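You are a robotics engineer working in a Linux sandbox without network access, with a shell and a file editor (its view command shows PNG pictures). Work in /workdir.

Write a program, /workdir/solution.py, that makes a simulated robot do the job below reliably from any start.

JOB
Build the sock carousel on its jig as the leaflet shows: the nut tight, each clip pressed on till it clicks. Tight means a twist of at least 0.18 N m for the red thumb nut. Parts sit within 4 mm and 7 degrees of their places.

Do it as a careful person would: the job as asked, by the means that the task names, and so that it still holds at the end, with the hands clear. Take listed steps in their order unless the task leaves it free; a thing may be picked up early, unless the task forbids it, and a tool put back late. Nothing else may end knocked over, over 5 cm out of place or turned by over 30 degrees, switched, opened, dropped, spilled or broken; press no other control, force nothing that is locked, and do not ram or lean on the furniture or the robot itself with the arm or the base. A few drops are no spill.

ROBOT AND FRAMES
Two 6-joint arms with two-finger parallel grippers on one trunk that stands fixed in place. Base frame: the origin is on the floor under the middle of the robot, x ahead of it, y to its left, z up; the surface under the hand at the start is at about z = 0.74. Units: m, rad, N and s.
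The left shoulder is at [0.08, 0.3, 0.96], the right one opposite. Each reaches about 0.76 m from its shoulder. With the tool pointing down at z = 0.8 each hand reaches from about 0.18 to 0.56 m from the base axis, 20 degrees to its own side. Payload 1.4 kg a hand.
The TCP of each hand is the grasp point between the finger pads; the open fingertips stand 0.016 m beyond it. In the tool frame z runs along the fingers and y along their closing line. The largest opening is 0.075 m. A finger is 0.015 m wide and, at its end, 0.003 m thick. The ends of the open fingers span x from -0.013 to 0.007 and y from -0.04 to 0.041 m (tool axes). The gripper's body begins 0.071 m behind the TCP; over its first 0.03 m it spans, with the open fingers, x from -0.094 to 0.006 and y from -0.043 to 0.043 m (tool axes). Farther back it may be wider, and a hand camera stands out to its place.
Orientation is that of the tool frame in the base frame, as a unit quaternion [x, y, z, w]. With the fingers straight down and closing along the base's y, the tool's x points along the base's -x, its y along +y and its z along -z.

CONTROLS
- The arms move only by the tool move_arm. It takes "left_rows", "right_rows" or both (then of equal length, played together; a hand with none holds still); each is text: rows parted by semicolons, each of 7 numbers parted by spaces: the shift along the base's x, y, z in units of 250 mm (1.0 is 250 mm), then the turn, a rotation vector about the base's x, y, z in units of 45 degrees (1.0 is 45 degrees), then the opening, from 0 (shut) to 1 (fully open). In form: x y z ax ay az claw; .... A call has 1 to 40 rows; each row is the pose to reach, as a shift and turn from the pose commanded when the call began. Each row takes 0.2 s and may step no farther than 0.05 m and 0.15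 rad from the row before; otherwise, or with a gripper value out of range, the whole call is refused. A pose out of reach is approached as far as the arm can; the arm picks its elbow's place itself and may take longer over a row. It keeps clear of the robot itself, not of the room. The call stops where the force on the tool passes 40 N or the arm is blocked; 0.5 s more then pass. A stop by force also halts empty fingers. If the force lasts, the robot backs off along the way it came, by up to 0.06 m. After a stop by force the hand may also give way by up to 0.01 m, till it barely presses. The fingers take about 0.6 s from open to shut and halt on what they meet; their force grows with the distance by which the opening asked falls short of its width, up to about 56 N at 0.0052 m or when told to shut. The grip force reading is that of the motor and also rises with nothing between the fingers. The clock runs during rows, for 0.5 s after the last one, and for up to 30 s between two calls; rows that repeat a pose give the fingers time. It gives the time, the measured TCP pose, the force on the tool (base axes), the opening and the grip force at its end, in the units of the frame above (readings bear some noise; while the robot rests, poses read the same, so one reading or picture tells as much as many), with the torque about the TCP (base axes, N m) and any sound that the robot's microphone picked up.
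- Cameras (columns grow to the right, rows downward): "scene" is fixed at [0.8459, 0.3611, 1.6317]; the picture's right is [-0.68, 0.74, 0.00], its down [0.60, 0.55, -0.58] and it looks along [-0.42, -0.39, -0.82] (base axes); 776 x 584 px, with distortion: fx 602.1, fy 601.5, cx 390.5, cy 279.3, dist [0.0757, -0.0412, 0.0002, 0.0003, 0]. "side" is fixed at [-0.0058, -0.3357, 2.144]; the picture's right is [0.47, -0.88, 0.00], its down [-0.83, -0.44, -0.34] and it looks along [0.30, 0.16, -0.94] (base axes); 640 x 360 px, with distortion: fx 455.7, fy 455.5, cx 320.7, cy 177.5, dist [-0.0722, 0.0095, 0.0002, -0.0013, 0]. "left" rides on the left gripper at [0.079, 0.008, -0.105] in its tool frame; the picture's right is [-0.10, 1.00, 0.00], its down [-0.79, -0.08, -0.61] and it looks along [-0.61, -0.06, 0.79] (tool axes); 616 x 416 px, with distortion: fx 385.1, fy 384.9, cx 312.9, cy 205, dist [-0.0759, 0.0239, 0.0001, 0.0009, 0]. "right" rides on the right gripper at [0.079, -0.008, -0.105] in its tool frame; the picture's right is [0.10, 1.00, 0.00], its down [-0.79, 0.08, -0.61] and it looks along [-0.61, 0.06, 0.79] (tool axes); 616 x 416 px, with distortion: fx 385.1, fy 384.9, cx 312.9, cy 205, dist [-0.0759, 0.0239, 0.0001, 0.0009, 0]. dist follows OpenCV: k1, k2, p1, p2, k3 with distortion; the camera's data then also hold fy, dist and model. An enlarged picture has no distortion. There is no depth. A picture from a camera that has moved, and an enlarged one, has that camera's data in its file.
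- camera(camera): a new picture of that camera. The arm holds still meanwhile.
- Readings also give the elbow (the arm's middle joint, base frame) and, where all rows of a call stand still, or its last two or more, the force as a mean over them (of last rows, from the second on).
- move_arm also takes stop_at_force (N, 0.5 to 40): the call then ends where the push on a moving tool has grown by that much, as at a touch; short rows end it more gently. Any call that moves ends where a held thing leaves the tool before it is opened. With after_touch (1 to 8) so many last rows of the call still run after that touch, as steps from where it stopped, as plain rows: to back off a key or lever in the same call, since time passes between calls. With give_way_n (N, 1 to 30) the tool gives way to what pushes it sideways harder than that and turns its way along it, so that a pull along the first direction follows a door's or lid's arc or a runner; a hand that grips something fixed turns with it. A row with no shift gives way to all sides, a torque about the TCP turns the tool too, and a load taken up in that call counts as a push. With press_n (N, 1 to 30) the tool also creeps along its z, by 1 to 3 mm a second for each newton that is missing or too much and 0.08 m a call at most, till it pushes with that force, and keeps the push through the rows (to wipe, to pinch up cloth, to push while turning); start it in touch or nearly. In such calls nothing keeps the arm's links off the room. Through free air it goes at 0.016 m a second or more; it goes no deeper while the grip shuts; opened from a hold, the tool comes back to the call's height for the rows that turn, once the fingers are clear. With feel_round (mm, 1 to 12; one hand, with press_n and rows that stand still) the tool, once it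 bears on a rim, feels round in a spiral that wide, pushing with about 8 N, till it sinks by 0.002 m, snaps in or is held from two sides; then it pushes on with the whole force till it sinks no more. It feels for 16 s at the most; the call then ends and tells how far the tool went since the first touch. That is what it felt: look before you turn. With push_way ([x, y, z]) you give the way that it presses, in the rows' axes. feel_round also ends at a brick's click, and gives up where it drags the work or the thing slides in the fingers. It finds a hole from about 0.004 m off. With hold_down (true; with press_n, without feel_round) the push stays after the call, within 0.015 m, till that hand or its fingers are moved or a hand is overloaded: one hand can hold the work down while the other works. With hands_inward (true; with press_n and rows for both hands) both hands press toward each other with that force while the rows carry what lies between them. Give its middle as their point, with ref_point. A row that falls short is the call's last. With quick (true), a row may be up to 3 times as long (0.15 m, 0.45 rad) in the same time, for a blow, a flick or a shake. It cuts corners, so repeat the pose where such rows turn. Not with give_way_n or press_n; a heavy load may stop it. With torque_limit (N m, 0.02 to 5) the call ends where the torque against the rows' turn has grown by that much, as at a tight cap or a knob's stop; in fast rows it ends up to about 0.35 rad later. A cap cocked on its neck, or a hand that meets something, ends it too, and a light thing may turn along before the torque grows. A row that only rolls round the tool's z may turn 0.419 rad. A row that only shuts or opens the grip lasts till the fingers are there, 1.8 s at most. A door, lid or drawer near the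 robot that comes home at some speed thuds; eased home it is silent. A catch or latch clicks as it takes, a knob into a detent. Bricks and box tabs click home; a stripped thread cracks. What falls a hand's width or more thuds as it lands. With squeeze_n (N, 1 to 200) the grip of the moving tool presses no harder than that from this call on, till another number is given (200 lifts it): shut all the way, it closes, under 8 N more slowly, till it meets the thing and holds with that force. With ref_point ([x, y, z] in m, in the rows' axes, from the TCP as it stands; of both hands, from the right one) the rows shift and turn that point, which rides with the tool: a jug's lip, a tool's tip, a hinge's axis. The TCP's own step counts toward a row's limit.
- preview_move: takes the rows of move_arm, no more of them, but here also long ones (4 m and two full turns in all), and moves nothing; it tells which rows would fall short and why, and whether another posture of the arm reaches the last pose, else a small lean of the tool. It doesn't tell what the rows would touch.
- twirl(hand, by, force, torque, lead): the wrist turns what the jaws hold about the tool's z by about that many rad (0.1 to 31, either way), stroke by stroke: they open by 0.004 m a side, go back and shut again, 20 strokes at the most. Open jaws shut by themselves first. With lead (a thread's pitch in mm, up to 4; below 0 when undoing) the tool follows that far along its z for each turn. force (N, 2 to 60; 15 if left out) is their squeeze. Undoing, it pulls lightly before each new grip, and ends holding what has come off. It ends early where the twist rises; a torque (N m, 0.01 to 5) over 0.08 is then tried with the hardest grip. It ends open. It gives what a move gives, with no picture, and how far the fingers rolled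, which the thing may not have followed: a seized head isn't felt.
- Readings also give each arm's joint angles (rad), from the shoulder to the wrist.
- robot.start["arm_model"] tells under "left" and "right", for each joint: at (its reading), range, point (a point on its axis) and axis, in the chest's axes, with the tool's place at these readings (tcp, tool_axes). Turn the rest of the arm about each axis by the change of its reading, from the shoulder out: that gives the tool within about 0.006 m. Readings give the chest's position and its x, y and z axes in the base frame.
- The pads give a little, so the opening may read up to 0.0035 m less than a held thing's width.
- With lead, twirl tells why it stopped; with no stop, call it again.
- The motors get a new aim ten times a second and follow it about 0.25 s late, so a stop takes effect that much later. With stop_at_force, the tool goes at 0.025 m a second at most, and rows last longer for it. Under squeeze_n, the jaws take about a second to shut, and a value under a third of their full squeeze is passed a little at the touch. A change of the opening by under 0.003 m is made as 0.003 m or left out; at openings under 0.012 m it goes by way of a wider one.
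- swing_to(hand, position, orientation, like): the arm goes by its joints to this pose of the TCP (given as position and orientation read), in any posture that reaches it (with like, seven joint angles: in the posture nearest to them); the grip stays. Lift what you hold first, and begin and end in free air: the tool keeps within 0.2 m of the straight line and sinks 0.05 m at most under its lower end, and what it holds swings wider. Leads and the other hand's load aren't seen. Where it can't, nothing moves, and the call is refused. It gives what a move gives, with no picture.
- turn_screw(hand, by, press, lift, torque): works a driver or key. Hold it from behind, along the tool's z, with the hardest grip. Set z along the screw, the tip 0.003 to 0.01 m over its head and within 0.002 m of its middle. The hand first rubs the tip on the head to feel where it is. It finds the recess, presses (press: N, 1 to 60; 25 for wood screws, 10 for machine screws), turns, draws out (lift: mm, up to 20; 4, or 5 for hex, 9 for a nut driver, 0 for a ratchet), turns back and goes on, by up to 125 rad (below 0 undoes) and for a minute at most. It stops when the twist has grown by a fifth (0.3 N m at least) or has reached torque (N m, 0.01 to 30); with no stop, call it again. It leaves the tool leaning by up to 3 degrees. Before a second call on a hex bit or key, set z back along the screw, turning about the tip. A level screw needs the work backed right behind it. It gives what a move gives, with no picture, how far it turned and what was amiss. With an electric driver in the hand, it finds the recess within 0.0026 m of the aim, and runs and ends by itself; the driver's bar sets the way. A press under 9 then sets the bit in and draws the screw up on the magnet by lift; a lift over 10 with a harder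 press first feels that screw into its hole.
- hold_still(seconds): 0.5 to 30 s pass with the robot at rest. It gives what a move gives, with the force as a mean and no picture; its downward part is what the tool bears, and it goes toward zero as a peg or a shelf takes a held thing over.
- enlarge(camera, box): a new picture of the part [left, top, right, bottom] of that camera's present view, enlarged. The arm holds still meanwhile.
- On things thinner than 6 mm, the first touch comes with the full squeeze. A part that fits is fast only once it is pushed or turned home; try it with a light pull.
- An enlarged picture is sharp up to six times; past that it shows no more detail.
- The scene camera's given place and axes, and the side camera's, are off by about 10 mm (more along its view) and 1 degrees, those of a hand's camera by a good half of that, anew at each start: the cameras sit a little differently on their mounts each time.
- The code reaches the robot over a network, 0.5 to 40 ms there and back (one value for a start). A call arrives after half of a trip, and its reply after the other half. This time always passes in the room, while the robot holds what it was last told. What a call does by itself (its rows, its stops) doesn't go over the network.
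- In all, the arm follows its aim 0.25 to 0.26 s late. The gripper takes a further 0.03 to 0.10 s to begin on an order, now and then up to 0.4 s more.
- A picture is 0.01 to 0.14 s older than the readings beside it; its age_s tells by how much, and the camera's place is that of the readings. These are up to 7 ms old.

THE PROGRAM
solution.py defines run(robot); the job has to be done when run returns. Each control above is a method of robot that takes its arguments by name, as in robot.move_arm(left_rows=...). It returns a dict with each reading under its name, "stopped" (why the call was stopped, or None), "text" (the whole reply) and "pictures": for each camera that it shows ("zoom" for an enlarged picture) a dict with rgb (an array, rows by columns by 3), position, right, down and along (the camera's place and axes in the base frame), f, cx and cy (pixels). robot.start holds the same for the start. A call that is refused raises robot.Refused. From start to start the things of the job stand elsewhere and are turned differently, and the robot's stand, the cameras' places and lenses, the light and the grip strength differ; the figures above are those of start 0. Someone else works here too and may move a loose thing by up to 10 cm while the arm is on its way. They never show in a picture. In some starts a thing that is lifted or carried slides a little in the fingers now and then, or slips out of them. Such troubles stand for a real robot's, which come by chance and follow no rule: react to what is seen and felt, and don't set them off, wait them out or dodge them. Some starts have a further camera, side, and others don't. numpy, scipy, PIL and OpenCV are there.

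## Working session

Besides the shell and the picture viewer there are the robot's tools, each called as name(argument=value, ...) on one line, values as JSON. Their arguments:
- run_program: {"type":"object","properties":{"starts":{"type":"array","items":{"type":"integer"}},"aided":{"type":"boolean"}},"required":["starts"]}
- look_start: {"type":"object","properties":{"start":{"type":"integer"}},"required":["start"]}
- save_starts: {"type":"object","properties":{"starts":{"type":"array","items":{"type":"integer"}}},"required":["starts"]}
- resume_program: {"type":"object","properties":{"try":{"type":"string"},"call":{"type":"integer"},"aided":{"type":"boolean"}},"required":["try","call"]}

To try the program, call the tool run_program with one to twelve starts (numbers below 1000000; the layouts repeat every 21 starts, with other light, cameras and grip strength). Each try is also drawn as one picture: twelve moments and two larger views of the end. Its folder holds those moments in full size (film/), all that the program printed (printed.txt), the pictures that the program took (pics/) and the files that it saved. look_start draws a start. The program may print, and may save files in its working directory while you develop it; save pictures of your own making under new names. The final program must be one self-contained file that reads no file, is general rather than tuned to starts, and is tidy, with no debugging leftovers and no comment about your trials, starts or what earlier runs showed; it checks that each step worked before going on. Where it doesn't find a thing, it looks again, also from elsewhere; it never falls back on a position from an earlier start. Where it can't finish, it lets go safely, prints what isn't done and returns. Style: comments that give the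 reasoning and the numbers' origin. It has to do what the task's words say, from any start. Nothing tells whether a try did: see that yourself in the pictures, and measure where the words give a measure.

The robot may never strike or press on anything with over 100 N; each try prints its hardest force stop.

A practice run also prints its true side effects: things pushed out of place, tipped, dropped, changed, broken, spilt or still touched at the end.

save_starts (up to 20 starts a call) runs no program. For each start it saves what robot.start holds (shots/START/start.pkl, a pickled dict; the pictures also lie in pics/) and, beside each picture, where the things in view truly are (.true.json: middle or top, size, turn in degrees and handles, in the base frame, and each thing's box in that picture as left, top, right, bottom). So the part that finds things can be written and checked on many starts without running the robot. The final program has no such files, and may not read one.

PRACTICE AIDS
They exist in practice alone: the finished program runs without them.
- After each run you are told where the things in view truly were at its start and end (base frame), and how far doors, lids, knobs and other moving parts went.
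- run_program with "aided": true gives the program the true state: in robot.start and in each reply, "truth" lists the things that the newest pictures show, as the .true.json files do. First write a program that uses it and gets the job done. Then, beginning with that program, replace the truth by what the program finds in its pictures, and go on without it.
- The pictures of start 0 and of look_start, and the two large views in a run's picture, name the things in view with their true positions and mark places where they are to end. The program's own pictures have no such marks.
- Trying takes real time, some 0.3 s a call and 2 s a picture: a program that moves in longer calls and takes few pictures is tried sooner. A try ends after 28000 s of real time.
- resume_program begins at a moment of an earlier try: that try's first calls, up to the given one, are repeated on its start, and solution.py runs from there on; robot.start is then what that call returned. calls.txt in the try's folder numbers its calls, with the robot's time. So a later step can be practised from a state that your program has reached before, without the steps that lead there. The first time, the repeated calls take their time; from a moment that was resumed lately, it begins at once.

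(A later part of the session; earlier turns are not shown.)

```bash
cd /workdir; cat src/40_arm.py src/45_things.py src/50_find.py
```

```text
# ---------------------------------------------------------------- the arms and their calibration

SIDE = {"left": 1, "right": -1}
# Joint ranges, link lengths and offsets are those of robot.start["arm_model"].
LOW = np.array([-2.583, -1.536, 0.035, -1.536, 0.035, -2.059])
HIGH = np.array([3.019, 2.059, 3.054, 1.536, 3.107, 2.059])
UPRIGHT = np.array([0, 0, 1, 1, 1, 0]) * np.pi / 2
UPPER_ARM, FOREARM, FOREARM_KINK = 0.264, np.hypot(0.245, 0.06), np.arctan2(0.06, 0.245)
WRIST, TOOL_LENGTH, TOOL_OFFSET = 0.074, 0.1663, 0.044
DOWN = np.diag([-1.0, 1.0, -1.0])
# A hand's camera in its tool frame, as the pictures' data give it.
MOUNT = {"left": twist(np.array([78.75, 7.95, -105.1, -495.8, -547.0, 1602.3]) * MM),
         "right": twist(np.array([79.4, -8.1, -104.8, -534.2, -484.0, 1415.9]) * MM)}


def arm_base(hand):
    return np.array([0.06, 0.3 * SIDE[hand], 0.96])


def chain(hand, q):
    """The tool's pose, and a point on each joint's axis and that axis, at joint angles q."""
    s = SIDE[hand]
    out = np.array([np.cos(q[0]), -s * np.sin(q[0]), 0])
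    side = np.array([-out[1], out[0], 0])

    def lean(angle):
        return np.sin(angle) * out + np.cos(angle) * Z

    pitch = q[1] + q[2] + q[3]
    ahead, wrist_axis = lean(pitch), lean(pitch - np.pi / 2)
    shoulder = arm_base(hand) + 0.02 * out
    elbow = shoulder + UPPER_ARM * lean(q[1])
    knuckle = elbow + FOREARM * lean(q[1] + q[2] - FOREARM_KINK)
    wrist = knuckle + WRIST * ahead
    swing, roll = s * (q[4] - np.pi / 2), -s * q[5]
    z = np.cos(swing) * ahead + np.sin(swing) * side
    across = np.cos(swing) * side - np.sin(swing) * ahead
    x = -np.cos(roll) * wrist_axis + np.sin(roll) * across
    y = np.sin(roll) * wrist_axis + np.cos(roll) * across
    tool = pose(wrist + TOOL_LENGTH * z + TOOL_OFFSET * x, np.array([x, y, z]).T)
    return (tool, np.array([arm_base(hand), shoulder, elbow, knuckle, wrist, wrist]),
            np.array([-s * Z, side, side, side, s * wrist_axis, -s * z]))


def forward(hand, q):
    return chain(hand, q)[0]


def inverse(hand, tool):
    """The joint angles for a tool pose, or for many, elbow up; NaN where the arm is too short."""
    s = SIDE[hand]
    x, z = tool[..., :3, 0], tool[..., :3, 2]
    wrist = tool[..., :3, 3] - TOOL_LENGTH * z - TOOL_OFFSET * x - arm_base(hand)
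    azimuth = np.arctan2(wrist[..., 1], wrist[..., 0])

    def split(v):
        return (v[..., 0] * np.cos(azimuth) + v[..., 1] * np.sin(azimuth),
                v[..., 1] * np.cos(azimuth) - v[..., 0] * np.sin(azimuth), v[..., 2])

    (x_out, x_side, x_up), (z_out, z_side, z_up), (out, _, up) = split(x), split(z), split(wrist)
    pitch = np.arctan2(z_out, z_up) % (2 * np.pi)
    sin, cos = np.sin(pitch), np.cos(pitch)
    r, h = out - 0.02 - WRIST * sin, up - WRIST * cos
    d = np.hypot(r, h)
    d = np.where((d > 0.05) & (d < UPPER_ARM + FOREARM), d, np.nan)
    shoulder = np.arctan2(r, h) - np.arccos((UPPER_ARM ** 2 + d * d - FOREARM ** 2) / (2 * UPPER_ARM * d))
    elbow = np.arccos((d * d - UPPER_ARM ** 2 - FOREARM ** 2) / (2 * UPPER_ARM * FOREARM)) + FOREARM_KINK
    swing = np.arcsin(np.clip(z_side, -1, 1))
    roll = np.arctan2(np.cos(swing) * x_side - np.sin(swing) * (sin * x_out + cos * x_up), cos * x_out - sin * x_up)
    return np.stack([-s * azimuth, shoulder, elbow, pitch - shoulder - elbow, np.pi / 2 + s * swing, -s * roll], -1)


def jacobian(hand, q, point=None):
    """How a point that rides on the tool shifts, and the tool turns, for each joint."""
    tool, points, axes = chain(hand, q)
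    return np.vstack([np.cross(axes, (tool[:3, 3] if point is None else point) - points).T, axes.T])


def gravity(hand, q):
    """The joints' torques from the arm's own weight, with masses guessed from its size."""
    tool, points, axes = chain(hand, q)
    centres = np.array([points[0], *((points[1:4] + points[2:5]) / 2), points[5], apply(tool, [-0.044, 0, -0.09])])
    masses = np.triu(np.tile([0, 1.4, 1.0, 0.45, 0.4, 0.7], (6, 1)))
    lever = masses @ centres - masses.sum(axis=1)[:, None] * points
    return 9.81 * (lever[:, 0] * axes[:, 1] - lever[:, 1] * axes[:, 0])


def cross_matrix(v):
    return np.array([[0, -v[2], v[1]], [v[2], 0, -v[0]], [-v[1], v[0], 0]])


def moved_with(origin, point):
    """The nudge at point that goes with a nudge of a rigid body at origin."""
    m = np.eye(6)
    m[:3, 3:] = -cross_matrix(point - origin)
    return m


def both(rotation):
    return np.kron(np.eye(2), rotation[:3, :3])


class Calibration:
    """Where the arms, the cameras and the jig truly are, fitted to all pictures of the jig.

    An arm has three sets of unknowns: its joints' errors, the place of its base and the place
    of its camera. A joint's true angle is its reading plus five terms: an offset, a sag with the
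    load, a slack that the load takes up, a slack that trails the last motion, and a scale error."""

    JOINT_MEAN = np.array([[0, 0, 0, 0, 0, 0], [0, 0.02, 0, 0.4, 0.2, 0], [0, 0, 0, 0, 0.1, 0],
                           [-0.13, -0.02, 0, -0.02, -0.08, -0.25], [0, 0, 0, 0, 0, 0]]) * DEG
    JOINT_SPREAD = np.array([[0.5, 0.5, 0.5, 3.5, 2.5, 4], [0.01, 0.05, 0.1, 0.4, 0.4, 0.01],
                             [0.01, 0.01, 0.01, 0.1, 0.1, 0.01], [0.06, 0.03, 0.05, 0.05, 0.05, 0.15],
                             [0.2, 0.2, 0.2, 0.2, 0.2, 0.15]]) * DEG
    # What these terms leave unexplained in one posture, as joint angles.
    LEFT_OVER = np.array([0.06, 0.04, 0.04, 0.08, 0.08, 0.12]) * DEG
    SLOTS = {"left": slice(0, 42), "right": slice(42, 84), "scene": slice(84, 90), "side": slice(90, 96),
             "jig": slice(96, 102)}

    def __init__(self):
        # Measured against the level table, the arms' bases lean back by about 0.9 degrees.
        hand_mean = np.r_[self.JOINT_MEAN.ravel(), 0, 0, -5 * MM, 0, -0.9 * DEG, np.zeros(7)]
        hand_spread = np.r_[self.JOINT_SPREAD.ravel(), [20 * MM] * 3, np.array([0.12, 0.2, 0.6]) * DEG, [5 * MM] * 3, [0.6 * DEG] * 3]
        fixed_spread = [10 * MM, 10 * MM, 20 * MM] + [1 * DEG] * 3
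        self.mean = np.r_[hand_mean, hand_mean, np.zeros(18)]
        # The jig stands level on the table; its place on it is open.
        spread = np.r_[hand_spread, hand_spread, fixed_spread, fixed_spread, 0.05, 0.05, 1e-5, 1e-5, 1e-5, 1.0]
        self.prior = np.diag(spread ** -2)
        # The fingertips lie only some millimetres from their reading, though they lean by
        # degrees: in an ordinary posture, an arm's errors nearly cancel at the TCP.
        for hand, side in SIDE.items():
            usual = pose((0.4, 0.25 * side, 0.85), DOWN)
            rates, first = np.zeros((3, len(spread))), self.SLOTS[hand].start
            rates[:, first:first + 6] = jacobian(hand, inverse(hand, usual))[:3]
            rates[:, first + 30:first + 36] = moved_with(arm_base(hand), usual[:3, 3])[:3]
            self.prior += rates.T @ rates / (4 * MM) ** 2
        self.x = self.mean.copy()
        self.covariance = np.linalg.inv(self.prior)
        self.jig_guess = np.eye(4)
        self.sightings = []

    @property
    def jig(self):
        return nudge(self.jig_guess, self.x[self.SLOTS["jig"]])

    @staticmethod
    def terms(hand, q, trail):
        load = gravity(hand, q)
        return np.array([np.ones(6), load, np.tanh(load / 0.05), trail, q - UPRIGHT])

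    def error(self, hand, terms):
        return (self.x[self.SLOTS[hand]][:30].reshape(5, 6) * terms).sum(axis=0)

    def base(self, hand):
        return nudge(pose(arm_base(hand)), self.x[self.SLOTS[hand]][30:36]) @ pose(-arm_base(hand))

    def tool(self, hand, q, trail=np.zeros(6)):
        """The tool's true pose when the joints read q."""
        return self.base(hand) @ forward(hand, q + self.error(hand, self.terms(hand, q, trail)))

    def rough_joints(self, hand, tools):
        """What the joints read, but for sag and slack, when the tool truly has these poses."""
        return inverse(hand, inv(self.base(hand)) @ tools) - self.x[self.SLOTS[hand]][:6]

    def joints(self, hand, tool, trail=np.zeros(6)):
        """What the joints read when the tool truly has this pose."""
        rough = self.rough_joints(hand, tool)
        return rough + self.x[self.SLOTS[hand]][:6] - self.error(hand, self.terms(hand, rough, trail))

    def mount(self, camera):
        error = twist(self.x[self.SLOTS[camera]][-6:])
        return MOUNT[camera] @ error if camera in MOUNT else error

    def camera(self, view):
        hand = view.camera
        if hand in MOUNT:
            return self.base(hand) @ forward(hand, view.q + self.error(hand, view.terms)) @ self.mount(hand)
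        return view.given @ self.mount(hand)

    def predict(self, view, thing):
        """The pose of the jig or of the camera's own hand in the camera's frame, how it changes
        with the unknowns, and the covariance that the model leaves unexplained."""
        camera, jig = self.camera(view), self.jig
        rates, noise = np.zeros((6, len(self.x))), np.diag([0.2 * MM] * 3 + [0.05 * DEG] * 3) ** 2
        seen = inv(camera) @ jig if thing == "jig" else inv(self.mount(view.camera))
        slot = self.SLOTS[view.camera]
        rates[:, slot.stop - 6:slot.stop] = -moved_with(np.zeros(3), seen[:3, 3])
        if thing == "jig":
            rates[:, self.SLOTS["jig"]] = both(camera.T)
            if view.camera in MOUNT:
                joints = -both(camera.T) @ jacobian(view.camera, view.q, jig[:3, 3])
                rates[:, slot.start:slot.start + 30] = np.tile(joints, 5) * view.terms.ravel()
                rates[:, slot.start + 30:slot.start + 36] = -both(camera.T) @ moved_with(arm_base(view.camera), jig[:3, 3])
                noise += joints @ np.diag(self.LEFT_OVER ** 2) @ joints.T
        return seen, rates, noise

    def expect(self, view, thing):
        """That pose, and the covariance of its error."""
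        seen, rates, noise = self.predict(view, thing)
        return seen, noise + rates @ self.covariance @ rates.T

    def add(self, view, thing, seen, covariance):
        self.sightings.append((view.without_picture(), thing, seen, covariance))
        for _ in range(3 if len(self.sightings) < 20 else 1):
            info = self.prior.copy()
            pull = info @ (self.mean - self.x)
            for view, thing, seen, covariance in self.sightings:
                expected, rates, noise = self.predict(view, thing)
                miss = gap(expected, seen)
                weight = np.linalg.inv(covariance + noise)
                # A sighting that stays far from the rest is a wrong match: it counts for less.
                unsure = covariance + noise + rates @ self.covariance @ rates.T
                weight /= 1 + (miss @ np.linalg.solve(unsure, miss) / 25) ** 2
                info += rates.T @ weight @ rates
                pull += rates.T @ weight @ miss
            self.x += np.linalg.solve(info, pull)
        self.covariance = np.linalg.inv(info)


# ---------------------------------------------------------------- the things, measured from pictures (mm)

TABLE = 0.74
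JIG_TOP = TABLE + 80 * MM
SLOT_TURN = 72 * DEG
PIN_RADIUS, PIN_TOP, STUD_TOP = 21.0, 9.0, 33.0

# The jig's frame: the origin in the middle of the hub's plate, x along one of its five slots.
HUB = Shape([post(30, -7.5, 0, n=40), post(3.9, 0, STUD_TOP, chamfer=1)]
            + [apply(turn(Z, k * SLOT_TURN), post(3, 0, PIN_TOP, PIN_RADIUS, n=16)) for k in range(5)]
            + [apply(turn(Z, (k + 0.5) * SLOT_TURN), prism([(14, 0), (29.8, 10.4), (29.8, -10.4)], 0, 5.6))
               for k in range(5)])
# The rim's edges are chamfered, and show 2 mm below its top.
RIM = Shape([post(128.2, -10.4, -2, n=96)], [(circle(65.9, -2, n=64), Z)])
STAND = Shape([post(100, -80, -10)])
SHELF = Shape([block(-90, 165, -437, 437, 817, 880)])

# The leaflet's frame: the origin under the middle of its lower edge, x away from the reader.
LEAFLET_LEAN = turn(Y, 30 * DEG)
LEAFLET = Shape([apply(shift(z=8 * MM) @ LEAFLET_LEAN, block(0, 3, -210, 210, 0, 305))])
BOARD_TOP = 12.0
BOARD = Shape([block(-145, 145, -64, 64, 0, BOARD_TOP)])


def fingers(opening, top=5):
    """Both fingers in the tool's frame, down to their top-th section. A section gives its z, the
    x of the back edge, and the y of the inner face and of the outer face in front and behind."""
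    sections = [(15, -4.5, 0.1, 2.8, 2.8), (2.4, -17.9, 0.4, 5, 4.5), (-12, -26.7, 0.7, 7.6, 7.7),
                (-27.2, -37.4, 1, 13.9, 14.6), (-46, -70, 1.3, 21.8, 18.4), (-56, -94, 1.5, 25.5, 22)][:top + 1]
    rings = [[(6.2, inner, z), (6.2, front, z), (back, inner, z), (back, behind, z)]
             for z, back, inner, front, behind in sections]
    return [(np.array(a + b) * MM + Y * opening / 2) * [1, side, 1] for side in (1, -1) for a, b in zip(rings, rings[1:])]


@functools.lru_cache(maxsize=None)
def hand_shape_mm(opening):
    return Shape(fingers(opening * MM) + [block(-94, 10, -65, 65, -100, -54)])


def hand_shape(opening):
    """The fingers and the gripper's front, as they stand in the way of their own camera."""
    return hand_shape_mm(round(opening / MM))


class Solid:
    """A box, or a cylinder along its z, that the robot keeps clear of. Sizes are in mm."""

    def __init__(self, place, low, high, cylinder=False):
        low, high = np.array(low) * MM, np.array(high) * MM
        self.place, self.half, self.cylinder = place @ pose((low + high) / 2), (high - low) / 2, cylinder

    def at(self, place):
        return Solid(place @ self.place, -self.half / MM, self.half / MM, self.cylinder)

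    def distance(self, points):
        p = np.abs((points - self.place[:3, 3]) @ self.place[:3, :3])
        if self.cylinder:
            a, b = np.hypot(p[..., 0], p[..., 1]) - self.half[0], p[..., 2] - self.half[2]
            return np.hypot(np.maximum(a, 0), np.maximum(b, 0)) + np.minimum(np.maximum(a, b), 0)
        a, b, c = np.moveaxis(p - self.half, -1, 0)
        outside = np.sqrt(np.maximum(a, 0) ** 2 + np.maximum(b, 0) ** 2 + np.maximum(c, 0) ** 2)
        return outside + np.minimum(np.maximum(np.maximum(a, b), c), 0)


def solid_box(x0, x1, y0, y1, z0, z1):
    return Solid(np.eye(4), (x0, y0, z0), (x1, y1, z1))


def solid_post(radius, z0, z1, x=0.0, y=0.0):
    return Solid(np.eye(4), (x - radius, y - radius, z0), (x + radius, y + radius, z1), True)


TINT = {"green": np.array([0, -1, 0]), "red": np.array([0, 1, -0.4]), "yellow": np.array([0, -0.6, 0.8]), "blue": np.array([0, -0.4, -0.9])}


class Kind:
    """A kind of part. Its origin is the lower mouth of its hole, with z up as it is fitted."""

    def __init__(self, name, colour, count, shape, solids, rests):
        self.name, self.colour, self.count, self.shape, self.solids = name, colour, count, shape, solids
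        self.low, self.high = shape.corners.min(axis=0), shape.corners.max(axis=0)
        self.middle = (self.low + self.high) / 2
        # Balls that stand for the part when it is carried: its corners, and points along its edges.
        ends = shape.corners[shape.edges]
        points = (ends[:, :1] + np.linspace(0, 1, 16)[:, None] * (ends[:, 1:] - ends[:, :1])).reshape(-1, 3)
        points = points[np.unique((points / (6 * MM)).round(), axis=0, return_index=True)[1]]
        self.balls = np.c_[points, np.zeros(len(points))]
        # Points spread through its body, where a picture has to show its colour.
        cloud = grid_of(*(np.linspace(a, b, max(5, int((b - a) / (3 * MM))) + 2)[1:-1] for a, b in zip(self.low, self.high)))
        inside = np.any([(cloud @ p[:, :3].T + p[:, 3]).max(axis=1) < -1 * MM for p in shape.planes], axis=0)
        self.body = cloud[inside][np.random.default_rng(0).permutation(inside.sum())[:60]]
        # The ways it can rest on a level top: its middle over the origin, its length along x.
        self.rests = []
        for rest in rests:
            rest = rest @ pose(-self.middle)
            self.rests.append(shift(z=-apply(rest, shape.corners)[:, 2].min()) @ rest)
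        self.length = np.eye(3)[np.argmax(self.high - self.low)]
        self.round = self.high[0] - self.low[0] == self.high[1] - self.low[1] > self.high[2]

    def stands(self, place):
        return abs(place[2, :3] @ self.length) > 0.85


def clip_kind(colour, length, socket, hole, half_width, sections):
    body = np.array([(a * half, b * half_width, z) for a in (1, -1) for b in (1, -1) for z, half in sections]) * MM
    shape = Shape([post(socket, 0, 9.9, n=24), body], [(circle(hole, 0), -Z)], TINT[colour])
    # Lying, it rests on its socket and near the tip of its jaws.
    return Kind(colour + " clip", colour, 5, shape,
                [solid_post(socket, 0, 10), solid_box(-sections[0][1], sections[0][1], -half_width, half_width, 10, length)],
                [turn(Y, 93 * DEG), turn(Y, 91 * DEG) @ turn(Z, 90 * DEG)])


# An arm's head, round its hole, is a little higher than its bar.
ARM_TOP, HEAD_TOP = 11.2, 12.0
INNER_PEG, OUTER_PEG, PEG_TOP = 51.4, 102.6, 20.0
ARM = Kind("arm", "green", 5,
           Shape([block(-8.5, 115.5, -6.95, 6.95, 0, ARM_TOP), post(2.5, ARM_TOP, PEG_TOP, INNER_PEG, n=16, chamfer=1),
                  post(3.5, ARM_TOP, PEG_TOP, OUTER_PEG, n=16, chamfer=1)],
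                 [(circle(3.65, ARM_TOP), Z), (circle(3.65, 0), -Z), (np.array([(9.1, -6.5, ARM_TOP), (9.1, 6.5, ARM_TOP)]) * MM, Z)], TINT["green"]),
           [solid_box(-9, 115, -7, 7, 0, ARM_TOP), solid_post(2.5, ARM_TOP, 20, INNER_PEG), solid_post(3.5, ARM_TOP, 20, OUTER_PEG)],
           [np.eye(4)])
DISC = Kind("clamp disc", "white", 1, Shape([post(27.7, 0, 4, n=40), post(12.8, 4, 12, n=32)], [(circle(4.6, 12), Z), (circle(4.6, 0), -Z)]),
            [solid_post(28, 0, 4), solid_post(13, 4, 12)], [np.eye(4)])
NUT = Kind("thumb nut", "red", 1, Shape([post(7.6, 0, 6, n=24), post(14, 6, 16, n=32)], [(circle(4.2, 16), Z), (circle(4.2, 0), -Z)], TINT["red"]),
           [solid_post(7.6, 0, 6), solid_post(14, 6, 16)], [np.eye(4)])
# A clip's x stands on its two flat faces; the sections give its z and half its thickness there.
YELLOW = clip_kind("yellow", 47, 6.5, 2.65, 5.85, [(12.9, 6.05), (39.6, 5.0), (47, 2.35)])
BLUE = clip_kind("blue", 56, 8.3, 3.7, 7.5, [(12.8, 7.7), (46.3, 6.4), (56, 3.1)])
CLIPS = [YELLOW, BLUE]
KINDS = [ARM, DISC, NUT] + CLIPS

JIG_SOLIDS = [solid_post(130, -12, 0), solid_post(117, -80, -12), solid_post(31.5, 0, 6), solid_post(24, 0, 9), solid_post(4, 0, 35)]
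LEAFLET_SOLIDS = [solid_box(0, 6, -215, 215, -10, 310).at(shift(z=8 * MM) @ LEAFLET_LEAN), solid_box(0, 190, -215, 215, 0, 10),
                  solid_box(90, 190, -150, 150, 0, 160)]
BOARD_SOLIDS = [solid_box(-145, 145, -64, 64, 0, BOARD_TOP)] + [solid_post(3.5, BOARD_TOP, 21, x, y)
                                                               for x in range(-116, 117, 58) for y in (-36, 36)]
# The walls behind the table and to its right, from the jig's middle.
WALL_SOLIDS = [solid_box(570, 900, -900, 900, 0, 1500), solid_box(-300, 900, -1100, -760, 0, 1500)]
# The robot's own shelf, and the mast that stands on it.
TRUNK_SOLIDS = [solid_box(-90, 165, -437, 437, 817, 880), solid_post(45, 880, 1800, -20)]


# ---------------------------------------------------------------- finding the fixed things

def find_rim(view):
    """The likeliest middle of the jig in a view, and a score that is near 1 for a clear sight.

    Seen from above at its height, the jig is a wooden ring round a grey hub."""
    cell = 4 * MM
    xs, ys = np.arange(0, 1.0, cell), np.arange(-0.8, 0.8, cell)
    uv = view.project(grid_of(xs, ys, [JIG_TOP])).reshape(len(xs), len(ys), 2)
    _, red, yellow = (sample(view.tones, np.clip(uv, -9, 9999)) - view.balance()).transpose(2, 0, 1)
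    # Wood is yellower than it is red; the floor's tiles are the other way round.
    wood = np.clip((yellow - 0.08) / 0.12, 0, 1) * np.clip((yellow - 0.75 * red) / 0.06, 0, 1) * (red > 0.02)
    wood = (wood * view.inside(uv)).astype(np.float32)
    radius = np.hypot(*np.mgrid[-42:43, -42:43]) * cell / MM

    def share(inner, outer):
        ring = ((radius >= inner) & (radius < outer)).astype(np.float32)
        return cv2.filter2D(wood, -1, ring / ring.sum(), borderType=cv2.BORDER_CONSTANT)

    score = share(40, 125) * (1 - share(0, 24)) * (1 - share(133, 160))
    i, j = np.unravel_index(score.argmax(), score.shape)
    return np.array([xs[i], ys[j], JIG_TOP]), float(score[i, j])


def outline_scores(view, corners, places, blur):
    """How well a flat outline lies on a picture's edges, for each place (x, y, heading)."""
    image = cv2.GaussianBlur(view.tones, (0, 0), blur)
    dx, dy = (cv2.Sobel(image, -1, *d) * blur / 4 for d in ((1, 0), (0, 1)))
    sides = np.roll(corners, -1, axis=0) - corners
    points = (corners[:, None] + np.linspace(0.06, 0.94, 8)[:, None] * sides[:, None]).reshape(-1, 3)
    ahead = points + np.repeat(sides, 8, axis=0) * 0.01
    scores = []
    for some in np.array_split(places, len(places) // 5000 + 1):
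        c, s = np.cos(some[:, 2:]), np.sin(some[:, 2:])
        uv, further = (view.project(np.stack([some[:, :1] + c * p[:, 0] - s * p[:, 1], some[:, 1:2] + s * p[:, 0] + c * p[:, 1],
                                              0 * c + p[:, 2]], -1)) for p in (points, ahead))
        tx, ty = ((further - uv) / np.linalg.norm(further - uv, axis=2, keepdims=True)).transpose(2, 0, 1)[..., None]
        gx, gy = sample(dx, np.clip(uv, -9, 9999)), sample(dy, np.clip(uv, -9, 9999))
        fit = np.linalg.norm(gx * ty - gy * tx, axis=2) - 2 * np.linalg.norm(gx * tx + gy * ty, axis=2)
        scores.append((np.clip(fit / 0.12, 0, 1) * view.inside(uv, 3)).mean(axis=1))
    return np.concatenate(scores)


def on_table(x, y, yaw):
    return pose((x, y, TABLE), rot(Z * yaw))


def find_flat(views, shape, corners, places):
    """The pose on the table, among places, at which the outline of a big flat thing fits best."""
    scores = sum(outline_scores(v, corners + TABLE * Z, places, 2.5) for v in views)
    guess = on_table(*places[scores.argmax()])
    # Each camera's own error counts as a further shift of the thing in its view.
    targets = [(v, shape, lambda x, v=v, k=k: inv(v.pose) @ nudge(guess, np.r_[x[:2] + x[3 + 2 * k:5 + 2 * k], 0, 0, 0, x[2]]), ())
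               for k, v in enumerate(views)]
    x, _, matched = fit_edges(targets, [0.01, 0.01, 0.05] + [s for v in views for s in [MM if v.camera in MOUNT else 8 * MM] * 2], (10, 6, 3))
    return nudge(guess, np.r_[x[:2], 0, 0, 0, x[2]]), max(matched)


def round_jig(jig, distances, bearings, turns):
    """Places at these distances and bearings from the jig, turned from their bearing by turns."""
    d, bearing, off = grid_of(distances, bearings, turns).T
    return np.c_[jig[0] + d * np.cos(bearing), jig[1] + d * np.sin(bearing), bearing + off]


def find_leaflet(views, jig):
    """The leaflet stands beyond the jig and faces the robot."""
    corners = apply(shift(z=8 * MM) @ LEAFLET_LEAN, np.array([(0, -210, 0), (0, 210, 0), (0, 210, 305), (0, -210, 305)]) * MM)
    places = round_jig(jig, np.arange(0.17, 0.42, 0.008), np.arange(-70, 71, 2) * DEG, np.arange(-36, 37, 2) * DEG)
    return find_flat(views, LEAFLET, corners, places)


def find_board(views, jig):
    """The peg board lies beside the jig, with a long side toward it."""
    corners = np.array([(-145, -64, 10), (145, -64, 10), (145, 64, 10), (-145, 64, 10)]) * MM
    places = round_jig(jig, np.arange(0.2, 0.4, 0.008), np.arange(-160, -19, 1.6) * DEG, np.arange(60, 121, 3) * DEG)
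    return find_flat(views, BOARD, corners, places)
```

```bash
cd /workdir; cat src/55_room.py src/60_hand.py src/70_cell.py
```

```text
# ---------------------------------------------------------------- keeping clear

def hand_balls(hand, opening):
    """Balls (x, y, z, radius) that cover a gripper and its camera, in the tool's frame."""
    return hand_balls_mm(hand, round(opening / MM))


@functools.lru_cache(maxsize=None)
def hand_balls_mm(hand, opening):
    points, opening = [], opening * MM
    for k, piece in enumerate(fingers(opening)):
        # Close together at the fingertips, which work beside thin pegs.
        step = (3, 5, 8, 12, 12)[k % 5] * MM
        for along in np.linspace(0, 1, int((piece[0, 2] - piece[4, 2]) / step) + 2)[:-1]:
            ring = piece[:4] + along * (piece[4:] - piece[:4])
            for front, back in (ring[[0, 2]], ring[[1, 3]]):
                points += list(np.linspace(front, back, int((front[0] - back[0]) / step) + 2))
    half = opening / 2 / MM + 15
    balls = [(x, y, -62, 12) for x in (-4, -24, -44, -64, -85) for y in (-half, 0, half)]
    balls += [(x, y, -80, 11) for x in (-4, -24, -44, -64, -85) for y in (-37, -18, 0, 18, 37)]
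    balls += [(-44, 0, z, 32) for z in (-105, -130)] + [(-85, 0, z, 24) for z in (-105, -125)]
    balls += [(85, 8 * SIDE[hand], -112, 19)] + [(x, 8 * SIDE[hand], -130 + x / 5, 8) for x in range(-10, 70, 13)]
    return np.vstack([np.c_[points, np.zeros(len(points))], np.array(balls) * MM])


def arm_balls(hand, q):
    """Balls that cover an arm from its elbow to its wrist, for a posture or many."""
    out = np.stack([np.cos(q[..., 0]), -SIDE[hand] * np.sin(q[..., 0]), 0 * q[..., 0]], -1)

    def lean(angle):
        return np.sin(angle)[..., None] * out + np.cos(angle)[..., None] * Z

    pitch = q[..., 1:4].sum(axis=-1)
    elbow = arm_base(hand) + 0.02 * out + UPPER_ARM * lean(q[..., 1])
    knuckle = elbow + FOREARM * lean(q[..., 1] + q[..., 2] - FOREARM_KINK)
    wrist = knuckle + WRIST * lean(pitch)
    centres = [elbow + (knuckle - elbow) * k / 5 for k in range(6)] + [wrist, wrist + 0.04 * lean(pitch - np.pi / 2)]
    centres = np.stack(centres, -2)
    return np.concatenate([centres, np.full(centres.shape[:-1] + (1,), 0.04)], -1)


def carried(tools, balls):
    """Balls of the tool's frame in the room, for a pose or many."""
    centres = np.einsum("...ij,nj->...ni", tools[..., :3, :3], balls[:, :3]) + tools[..., None, :3, 3]
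    return np.concatenate([centres, np.broadcast_to(balls[:, 3:], centres.shape[:-1] + (1,))], -1)


def clearance(balls, solids, enough=0.04):
    """The least distance from each cloud of balls to the solids, up to enough."""
    centres, radii = balls[..., :3], balls[..., 3]
    least = np.full(balls.shape[:-2], enough)
    low, high = (centres - radii[..., None]).min(axis=-2), (centres + radii[..., None]).max(axis=-2)
    for solid in solids:
        reach = np.abs(solid.place[:3, :3]) @ solid.half + enough
        near = np.all((low < solid.place[:3, 3] + reach) & (high > solid.place[:3, 3] - reach), axis=-1)
        if near.any():
            least[near] = np.minimum(least[near], (solid.distance(centres[near]) - radii[near]).min(axis=-1))
    return least


def own_room(hand, q, balls):
    """The distance from balls that a hand carries to its own arm's base and upper arm."""
    shoulder, elbow = arm_base(hand), arm_balls(hand, q)[..., :1, :3]
    centres, radii, upper = balls[..., :3] - shoulder, balls[..., 3], elbow - shoulder
    along = np.clip((centres * upper).sum(axis=-1, keepdims=True) / (upper * upper).sum(axis=-1, keepdims=True), 0, 1)
    to_base = solid_post(65, -80, 60).distance(centres)
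    return (np.minimum(np.linalg.norm(centres - along * upper, axis=-1) - 0.05, to_base) - radii).min(axis=-1)


TABLE_SOLID = solid_box(-2000, 2000, -2000, 2000, 0, TABLE / MM)


def strain(q):
    """How awkward postures are: near 0 for easy ones, and infinite within 3 degrees of a joint's
    end or with the elbow all but straight."""
    low = np.where(np.arange(6) == 2, FOREARM_KINK + 0.15, LOW)
    room = np.nan_to_num(np.minimum(q - low, HIGH - q))
    cost = (np.maximum(1 - room / [0.3, 0.3, 0.6, 0.25, 0.5, 0.3], 0) ** 2).sum(axis=-1)
    return np.where(room.min(axis=-1) > 0.05, cost, np.inf)


# ---------------------------------------------------------------- moving a hand

WIDEST = 75 * MM


class Trouble(Exception):
    """A step didn't work; whoever catches this looks again and tries anew."""


class Lacking(Exception):
    """Something is missing without which the work can't go on."""


class Hand:
    """One arm. Poses that go in and out are true ones; the calibration turns them into readings."""

    def __init__(self, robot, name, calibration):
        self.robot, self.name, self.calibration = robot, name, calibration
        self.q, self.trail, self.reply = None, np.zeros(6), None
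        self.held = self.grip = None
        self.heard = ""
        self.note(robot.start)
        self.opening = self.width
        self.any_view = View(robot.start["pictures"][name], name)
        self.any_view.rgb = self.any_view.tones = None

    def note(self, reply):
        self.reply = reply
        self.read = pose(reply[self.name + "_position"], Rotation.from_quat(reply[self.name + "_orientation"]).as_matrix())
        q = inverse(self.name, self.read)
        if np.isnan(q).any():
            q = np.delete(reply[self.name + "_joint angles"], 2)
        if self.q is not None:
            # A joint that turns back takes up its slack within about 0.006 rad.
            self.trail = np.clip(self.trail + (q - self.q) / 0.003, -1, 1)
        self.q, self.width, self.heard = q, reply[self.name + "_grip_width"], self.heard + str(reply.get("heard", ""))
        self.force, self.torque = np.array(reply[self.name + "_wrist_force"]), np.array(reply[self.name + "_torque"])
        return reply

    @property
    def tool(self):
        return self.calibration.tool(self.name, self.q, self.trail)

    def zoom(self, points, margin):
        """An enlarged picture of some points, with a margin in metres round them."""
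        view = self.any_view
        seen = apply(inv(self.tool @ self.calibration.mount(self.name)), points)
        uv = np.clip(view.pixels(seen), 0, view.size - 1)
        half = (np.ptp(uv, axis=0) / 2 + margin * view.f / seen[:, 2].mean()) / view.size
        half = np.clip(half.max(), 0.125, 0.49) * view.size
        middle = np.clip((uv.min(axis=0) + uv.max(axis=0)) / 2, half, view.size - 1 - half)
        return self.look([*(middle - half), *(middle + half)])

    def look(self, box=None):
        if box is None:
            view = View(self.robot.camera(camera=self.name)["pictures"][self.name], self.name)
        else:
            view = View(self.robot.enlarge(camera=self.name, box=[int(b) for b in box])["pictures"]["zoom"], self.name)
        view.q = inverse(self.name, view.given @ inv(MOUNT[self.name]))
        view.terms = Calibration.terms(self.name, view.q, self.trail)
        view.pose, view.opening = self.calibration.camera(view), self.width
        return view

    def play(self, steps, **options):
        """Plays rows; a step is a shift and a turn from the pose commanded so far."""
        claw = np.clip(self.opening / WIDEST, 0, 1)
        rows = "; ".join(" ".join(f"{v:.6f}" for v in (*(s[:3] / 0.25), *(s[3:] / (45 * DEG)), claw)) for s in steps)
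        reply = self.note(self.robot.move_arm(**{self.name + "_rows": rows}, **options))
        if self.held is not None and self.width < 4 * MM:
            raise Trouble(f"the {self.held.kind.name} slipped out of the fingers")
        if "out of reach" in reply["text"]:
            raise Trouble(f"the {self.name} arm can't reach a pose")
        return reply

    def slide(self, step, pace=0.03, rest=0, **options):
        """Moves straight by a step, pace metres to the row."""
        count = int(max(norm(step[:3]) / pace, norm(step[3:]) / 0.12)) + 1
        return self.play([step * min(k / count, 1) for k in range(1, count + rest + 1)], **options)

    def step_to(self, tool):
        """The step that brings the tool truly to a pose, with the slack that the joints take up."""
        turning = inverse(self.name, inv(self.calibration.base(self.name)) @ tool) - inverse(self.name, inv(self.calibration.base(self.name)) @ self.tool)
        q = self.calibration.joints(self.name, tool, np.clip(self.trail + turning / 0.0008, -1, 1))
        if np.isnan(q).any():
            raise Trouble("a pose is out of reach")
        return gap(self.read, forward(self.name, q))

    def settle(self, tool, within=1 * MM, pace=0.03, tries=4):
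        """Goes straight to a pose, and makes up for what the soft joints leave undone."""
        for _ in range(tries):
            miss = gap(self.tool, tool)
            if norm(miss[:3]) < within and norm(miss[3:]) < 0.5 * DEG + within / 0.2:
                break
            if self.slide(self.step_to(tool), pace)["stopped"]:
                raise Trouble("the arm was stopped: " + str(self.reply["stopped"]))
        return gap(self.tool, tool)

    def sweep(self, postures):
        """Follows straight lines in joint angles through the postures."""
        path = np.vstack([np.linspace(a, b, int(np.abs(b - a).max() / 0.015) + 2)[1:]
                          for a, b in zip([self.q] + postures, postures)])
        poses = [forward(self.name, q) for q in path]
        while poses:
            steps, last, origin = [], np.zeros(6), self.read
            # A row may step 0.05 m and 0.15 rad; the first and last ones are shorter, to ease the arm.
            while poses and len(steps) < 39 and norm(last[3:]) < 2.5:
                ease = 0.55 if not steps or len(poses) < 8 else 1.0
                step = gap(origin, poses.pop(0))
                while poses:
                    ahead = gap(origin, poses[0])
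                    if norm((ahead - last)[:3]) > 0.048 * ease or norm((ahead - last)[3:]) > 0.145 * ease:
                        break
                    step = ahead
                    poses.pop(0)
                steps.append(step)
                last = step
            if self.play(steps)["stopped"]:
                raise Trouble("the arm was stopped: " + str(self.reply["stopped"]))

    def trace_path(self, tools, **options):
        """Moves through true poses, one to a row, the first being about where the tool is. Whatever
        push the hand exerts there is kept up on the way."""
        rough = self.calibration.rough_joints(self.name, np.array(tools))
        trails = np.vstack([self.trail, np.clip(np.diff(rough, axis=0) / 0.003, -1, 1)])
        reads = [forward(self.name, self.calibration.joints(self.name, tool, trail)) for tool, trail in zip(tools, trails)]
        return self.play([gap(reads[0], read) for read in reads[1:]], **options)

    def open(self, opening, **options):
        self.opening = opening
        return self.play([np.zeros(6)], **options)

    def balls(self, opening=None):
        balls = hand_balls(self.name, max(self.width, self.opening) if opening is None else opening)
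        return balls if self.held is None else np.vstack([balls, carried(self.grip, self.held.kind.balls)])

    def solids(self):
        """This arm as an obstacle to the other one."""
        balls = np.vstack([arm_balls(self.name, self.q), carried(self.tool, np.array([(-10, 0, -10, 45), (-44, 0, -70, 80), (85, 0, -112, 25)]) * MM),
                           np.c_[np.linspace(arm_base(self.name), chain(self.name, self.q)[1][2], 4), np.full(4, 0.05)]])
        return [Solid(pose(b[:3]), -np.full(3, b[3] / MM + 15), np.full(3, b[3] / MM + 15), True) for b in balls]


# ---------------------------------------------------------------- the work place

def aimed(z, x_hint):
    """Axes with this z, and x as near to the hint as can be."""
    z = unit(np.asarray(z, float))
    x = unit(x_hint - (x_hint @ z) * z)
    return np.array([x, np.cross(z, x), z]).T


class Part:
    def __init__(self, kind, place):
        self.kind, self.place = kind, place
        self.fitted, self.sharp = False, 0.0

    @property
    def middle(self):
        return apply(self.place, self.kind.middle)

    def solids(self):
        return [s.at(self.place) for s in self.kind.solids]


class Cell:
    """The robot, and what it knows of the things on the table."""

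    # Drawn in and turned outward, a hand is clear of the table and of the other arm's work.
    PARKED = np.array([-0.6, -0.25, 1.75, 1.3, np.pi / 2, 0])

    def __init__(self, robot):
        self.robot, self.calibration = robot, Calibration()
        self.hands = {name: Hand(robot, name, self.calibration) for name in SIDE}
        self.leaflet = self.board = self.table = None
        self.parts, self.jig_known, self.last_seen = [], False, np.array([0.4, 0, TABLE])
        self.random = np.random.default_rng(0)

    @property
    def jig(self):
        return self.calibration.jig

    def other(self, hand):
        return self.hands["left" if hand.name == "right" else "right"]

    def obstacles(self, without=()):
        solids = [TABLE_SOLID] + TRUNK_SOLIDS
        for place, pieces in ((self.jig if self.jig_known else None, JIG_SOLIDS), (self.leaflet, LEAFLET_SOLIDS), (self.board, BOARD_SOLIDS),
                              (self.table, WALL_SOLIDS)):
            solids += [s.at(place) for s in pieces if place is not None]
        held = [hand.held for hand in self.hands.values()]
        return solids + [s for part in self.parts if part not in held and part not in without for s in part.solids()]

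    def room_at(self, hand, postures, balls, solids):
        """The clearance of an arm in each posture."""
        tools = np.array([self.calibration.tool(hand.name, q) for q in postures])
        postures, balls = np.array(postures), carried(tools, balls)
        return np.minimum(clearance(np.concatenate([balls, arm_balls(hand.name, postures)], axis=1), solids),
                          own_room(hand.name, postures, balls) + 10 * MM)

    def route(self, hand, goal, margin):
        """Postures to pass on the way to goal, or None. An end may have less room than the
        margin; the way then has to gain room as it leaves that end."""
        balls, solids = hand.balls(), self.obstacles() + self.other(hand).solids()
        ends = np.minimum(self.room_at(hand, [hand.q, goal], balls, solids), margin) - 1.5 * MM

        def free(a, b):
            path = np.linspace(a, b, int(np.abs(b - a).max() / 0.04) + 3)
            need = np.minimum(ends[0] + 0.05 * np.abs(path - hand.q).max(axis=1), ends[1] + 0.05 * np.abs(path - goal).max(axis=1))
            return np.all(self.room_at(hand, path, balls, solids) >= np.minimum(need, margin))

        def raised(q, height):
            high = inverse(hand.name, shift(z=height) @ forward(hand.name, q))
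            return high if np.isfinite(strain(high)) else drawn_in(q, height / 0.3)

        def drawn_in(q, share):
            return q + share * (np.r_[q[0], 0.1, 1.5, 1.3, q[4:]] - q)

        ways = [[goal]]
        for lift, amounts in ((raised, (0.04, 0.09, 0.15)), (drawn_in, (0.5, 1))):
            for amount in amounts:
                first, last = lift(hand.q, amount), lift(goal, amount)
                ways += [[lift((hand.q + goal) / 2, amount), goal], [first, goal], [last, goal], [first, last, goal]]
        ways += [[raised(hand.q, 0.06), drawn_in(self.random.uniform(np.minimum(hand.q, goal), np.maximum(hand.q, goal)), self.random.random()),
                  raised(goal, 0.06), goal] for _ in range(20)]
        return next((way for way in ways if all(free(a, b) for a, b in zip([hand.q] + way, way))), None)

    def travel(self, hand, goal, margin=15 * MM):
        """Takes a hand to a posture through free air; the other one makes room first."""
        other = self.other(hand)
        if goal is not self.PARKED and np.abs(other.q - self.PARKED).max() > 0.2:
            self.travel(other, self.PARKED)
        way = self.route(hand, goal, margin) or self.route(hand, goal, margin / 2)
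        if way is None:
            raise Trouble(f"no free way for the {hand.name} arm")
        hand.sweep(way)

    def fixed_views(self):
        views = []
        for name in self.robot.start["pictures"]:
            if name not in SIDE:
                view = View(self.robot.camera(camera=name)["pictures"][name], name)
                view.pose = self.calibration.camera(view)
                views.append(view)
        return views

    # ------------------------------------------------------------ finding the jig, and calibrating on it

    def blockers(self, view, without=()):
        """What may stand between a camera and a thing, in the camera's frame."""
        back = inv(view.pose)
        things = [(part.kind.shape, back @ part.place, 1.5 * MM) for part in self.parts
                  if part not in without and view.inside(view.project(part.middle), -150)
                  and all(part is not hand.held for hand in self.hands.values())]
        if view.camera in SIDE:
            hand, own = self.hands[view.camera], inv(self.calibration.mount(view.camera))
            things.append((hand_shape(view.opening), own, 1.2 * MM))
            if hand.held is not None and hand.held not in without:
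                things.append((hand.held.kind.shape, own @ hand.grip, 2 * MM))
        return things

    def sight_fingers(self, view):
        """The fingers in a hand's own picture tell where its camera sits."""
        shape = Shape(fingers(view.opening, 4))
        shape.sharp[:] = False
        seen = inv(self.calibration.mount(view.camera))
        offset, _ = Edges(view, shape, seen, spacing=3).best_shift(28)
        seen = nudge(seen, np.r_[offset / view.f * 0.12, 0, 0, 0, 0])
        x, covariance, (score,) = fit_edges([(view, shape, lambda x: nudge(seen, x), ())], [5 * MM] * 3 + [1 * DEG] * 3, (14, 9, 5, 3))
        if score > 0.45:
            self.calibration.add(view, "hand", nudge(seen, x), covariance + np.diag([0.3 * MM] * 3 + [0.3 * DEG] * 3) ** 2)
            view.pose = self.calibration.camera(view)
        return score > 0.45

    def sight_jig(self, view):
        """Fits the jig to a view, and adds that to the calibration. Tells whether it was seen."""
        seen, unsure = self.calibration.expect(view, "jig")
        blockers = self.blockers(view)
        doubt = np.sqrt(unsure[0, 0] + unsure[1, 1]) / seen[2, 3] * view.f
        hub = HUB if not any(part.fitted for part in self.parts) else None
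        if doubt > 6:
            offset, _ = Edges(view, RIM, seen, blockers).best_shift(int(min(3.5 * doubt, 130)))
            moved = np.r_[(view.pixels(seen[:3, 3]) + offset - view.centre) / view.f, 1]
            seen = pose(rotation=rot(np.cross(unit(seen[:3, 3]), unit(moved)))) @ seen
            x, _, _ = fit_edges([(view, RIM, lambda x: nudge(seen, x), blockers)], [0.01, 0.01, 0.02, 0.07, 0.07, 0.07], (24, 16, 10, 5))
            seen = nudge(seen, x)
        if hub and (doubt > 6 or np.trace(unsure[3:, 3:]) > (2 * DEG) ** 2):
            turns = np.arange(-36, 36, 3) * DEG
            scores = [Edges(view, hub, seen @ turn(Z, a), blockers, 2.5).best_shift(3)[1] for a in turns]
            seen = seen @ turn(Z, turns[np.argmax(scores)])
        targets = [(view, shape, lambda x: nudge(seen, x), blockers) for shape in (RIM, hub) if shape]
        x, covariance, scores = fit_edges(targets, [5 * MM] * 3 + [3 * DEG] * 3, (8, 5, 3))
        if scores[0] < 0.3 or scores[-1] < 0.25:
            return False
        self.calibration.add(view, "jig", nudge(seen, x), covariance)
        view.pose = self.calibration.camera(view)
        return True

    def viewpoints(self, hand, point, distances, count):
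        """Random postures from which a hand's camera has a point just above its fingertips."""
        tools = []
        for _ in range(count):
            lean = rot(np.r_[self.random.uniform(-0.8, 0.8, 2), 0])
            axes = lean @ rot(Z * self.random.uniform(-np.pi, np.pi)) @ DOWN
            camera = pose(rotation=axes) @ self.calibration.mount(hand.name)
            ray = unit(np.array([self.random.uniform(-0.2, 0.2), self.random.uniform(-0.3, -0.2), 1]))
            tools.append(pose(point - apply(camera, ray * self.random.uniform(*distances)), axes))
        postures = self.calibration.rough_joints(hand.name, np.array(tools))
        return postures[strain(postures) < 0.8]

    def calibrate(self, hand, count=8):
        """Looks at the jig from the postures that teach most about this arm. Returns the views."""
        solids = self.obstacles()
        postures = self.viewpoints(hand, self.jig[:3, 3], (0.2, 0.42), 1500)[:150]
        room = self.room_at(hand, postures, hand_balls(hand.name, WIDEST), solids)
        views = []
        for q in postures[room > 0.035]:
            view = SimpleNamespace(camera=hand.name, q=q, terms=Calibration.terms(hand.name, q, np.zeros(6)))
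            camera = self.calibration.camera(view)
            view.steep, view.distance = -unit(self.jig[:3, 3] - camera[:3, 3])[2], norm(self.jig[:3, 3] - camera[:3, 3])
            if view.steep > 0.55:
                views.append(view)
        seen, own, taken = 0, 0, []

        def worth(view):
            if seen == 0:
                return view.steep - 3 * abs(view.distance - 0.3) - 0.1 * np.abs(view.q - hand.q).max()
            _, rates, noise = self.calibration.predict(view, "jig")
            noise = noise + np.diag([1.5 * MM] * 3 + [0.6 * DEG] * 3) ** 2 * view.distance ** 2
            gain = np.linalg.slogdet(np.eye(6) + np.linalg.solve(noise, rates @ self.calibration.covariance @ rates.T))[1]
            return gain - 0.15 * gain * np.abs(view.q - hand.q).max()

        for _ in range(2 * count):
            if seen == count or not views:
                break
            goal = views.pop(int(np.argmax([worth(v) for v in views]))).q
            hand.opening = (WIDEST, 45 * MM)[min(own, 1)]
            self.travel(hand, goal, 30 * MM)
            view = hand.look()
            if own < 2:
                own += self.sight_fingers(view)
            seen += self.sight_jig(view)
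            taken.append(view)
        if seen < 3:
            raise Trouble(f"the {hand.name} camera doesn't find the jig")
        return taken

    def locate_jig(self):
        """Finds the jig roughly: in the first pictures, then with the arms out of the way, then
        with the hands' cameras from several places."""
        views = [View(picture, name) for name, picture in self.robot.start["pictures"].items()]
        for hand in self.hands.values():
            self.travel(hand, self.PARKED)
        fixed = self.fixed_views()
        finds = [find_rim(view) for view in views + fixed]
        for name, azimuth in (("left", 0.4), ("right", 0.4), ("left", -0.1), ("right", -0.1), ("left", 0.8), ("right", 0.8)):
            # The board and the floor score up to about 0.4.
            if max(score for _, score in finds) > 0.55:
                break
            self.travel(self.hands[name], np.array([azimuth, 0, 1.3, 1.3, np.pi / 2, 0]))
            finds.append(find_rim(self.hands[name].look()))
        middle, score = max(finds, key=lambda find: find[1])
        if score < 0.45:
            raise Trouble("the jig isn't to be seen")
        self.calibration.jig_guess, self.jig_known = pose(middle), True
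        self.leaflet, _ = find_leaflet(fixed, middle)
```

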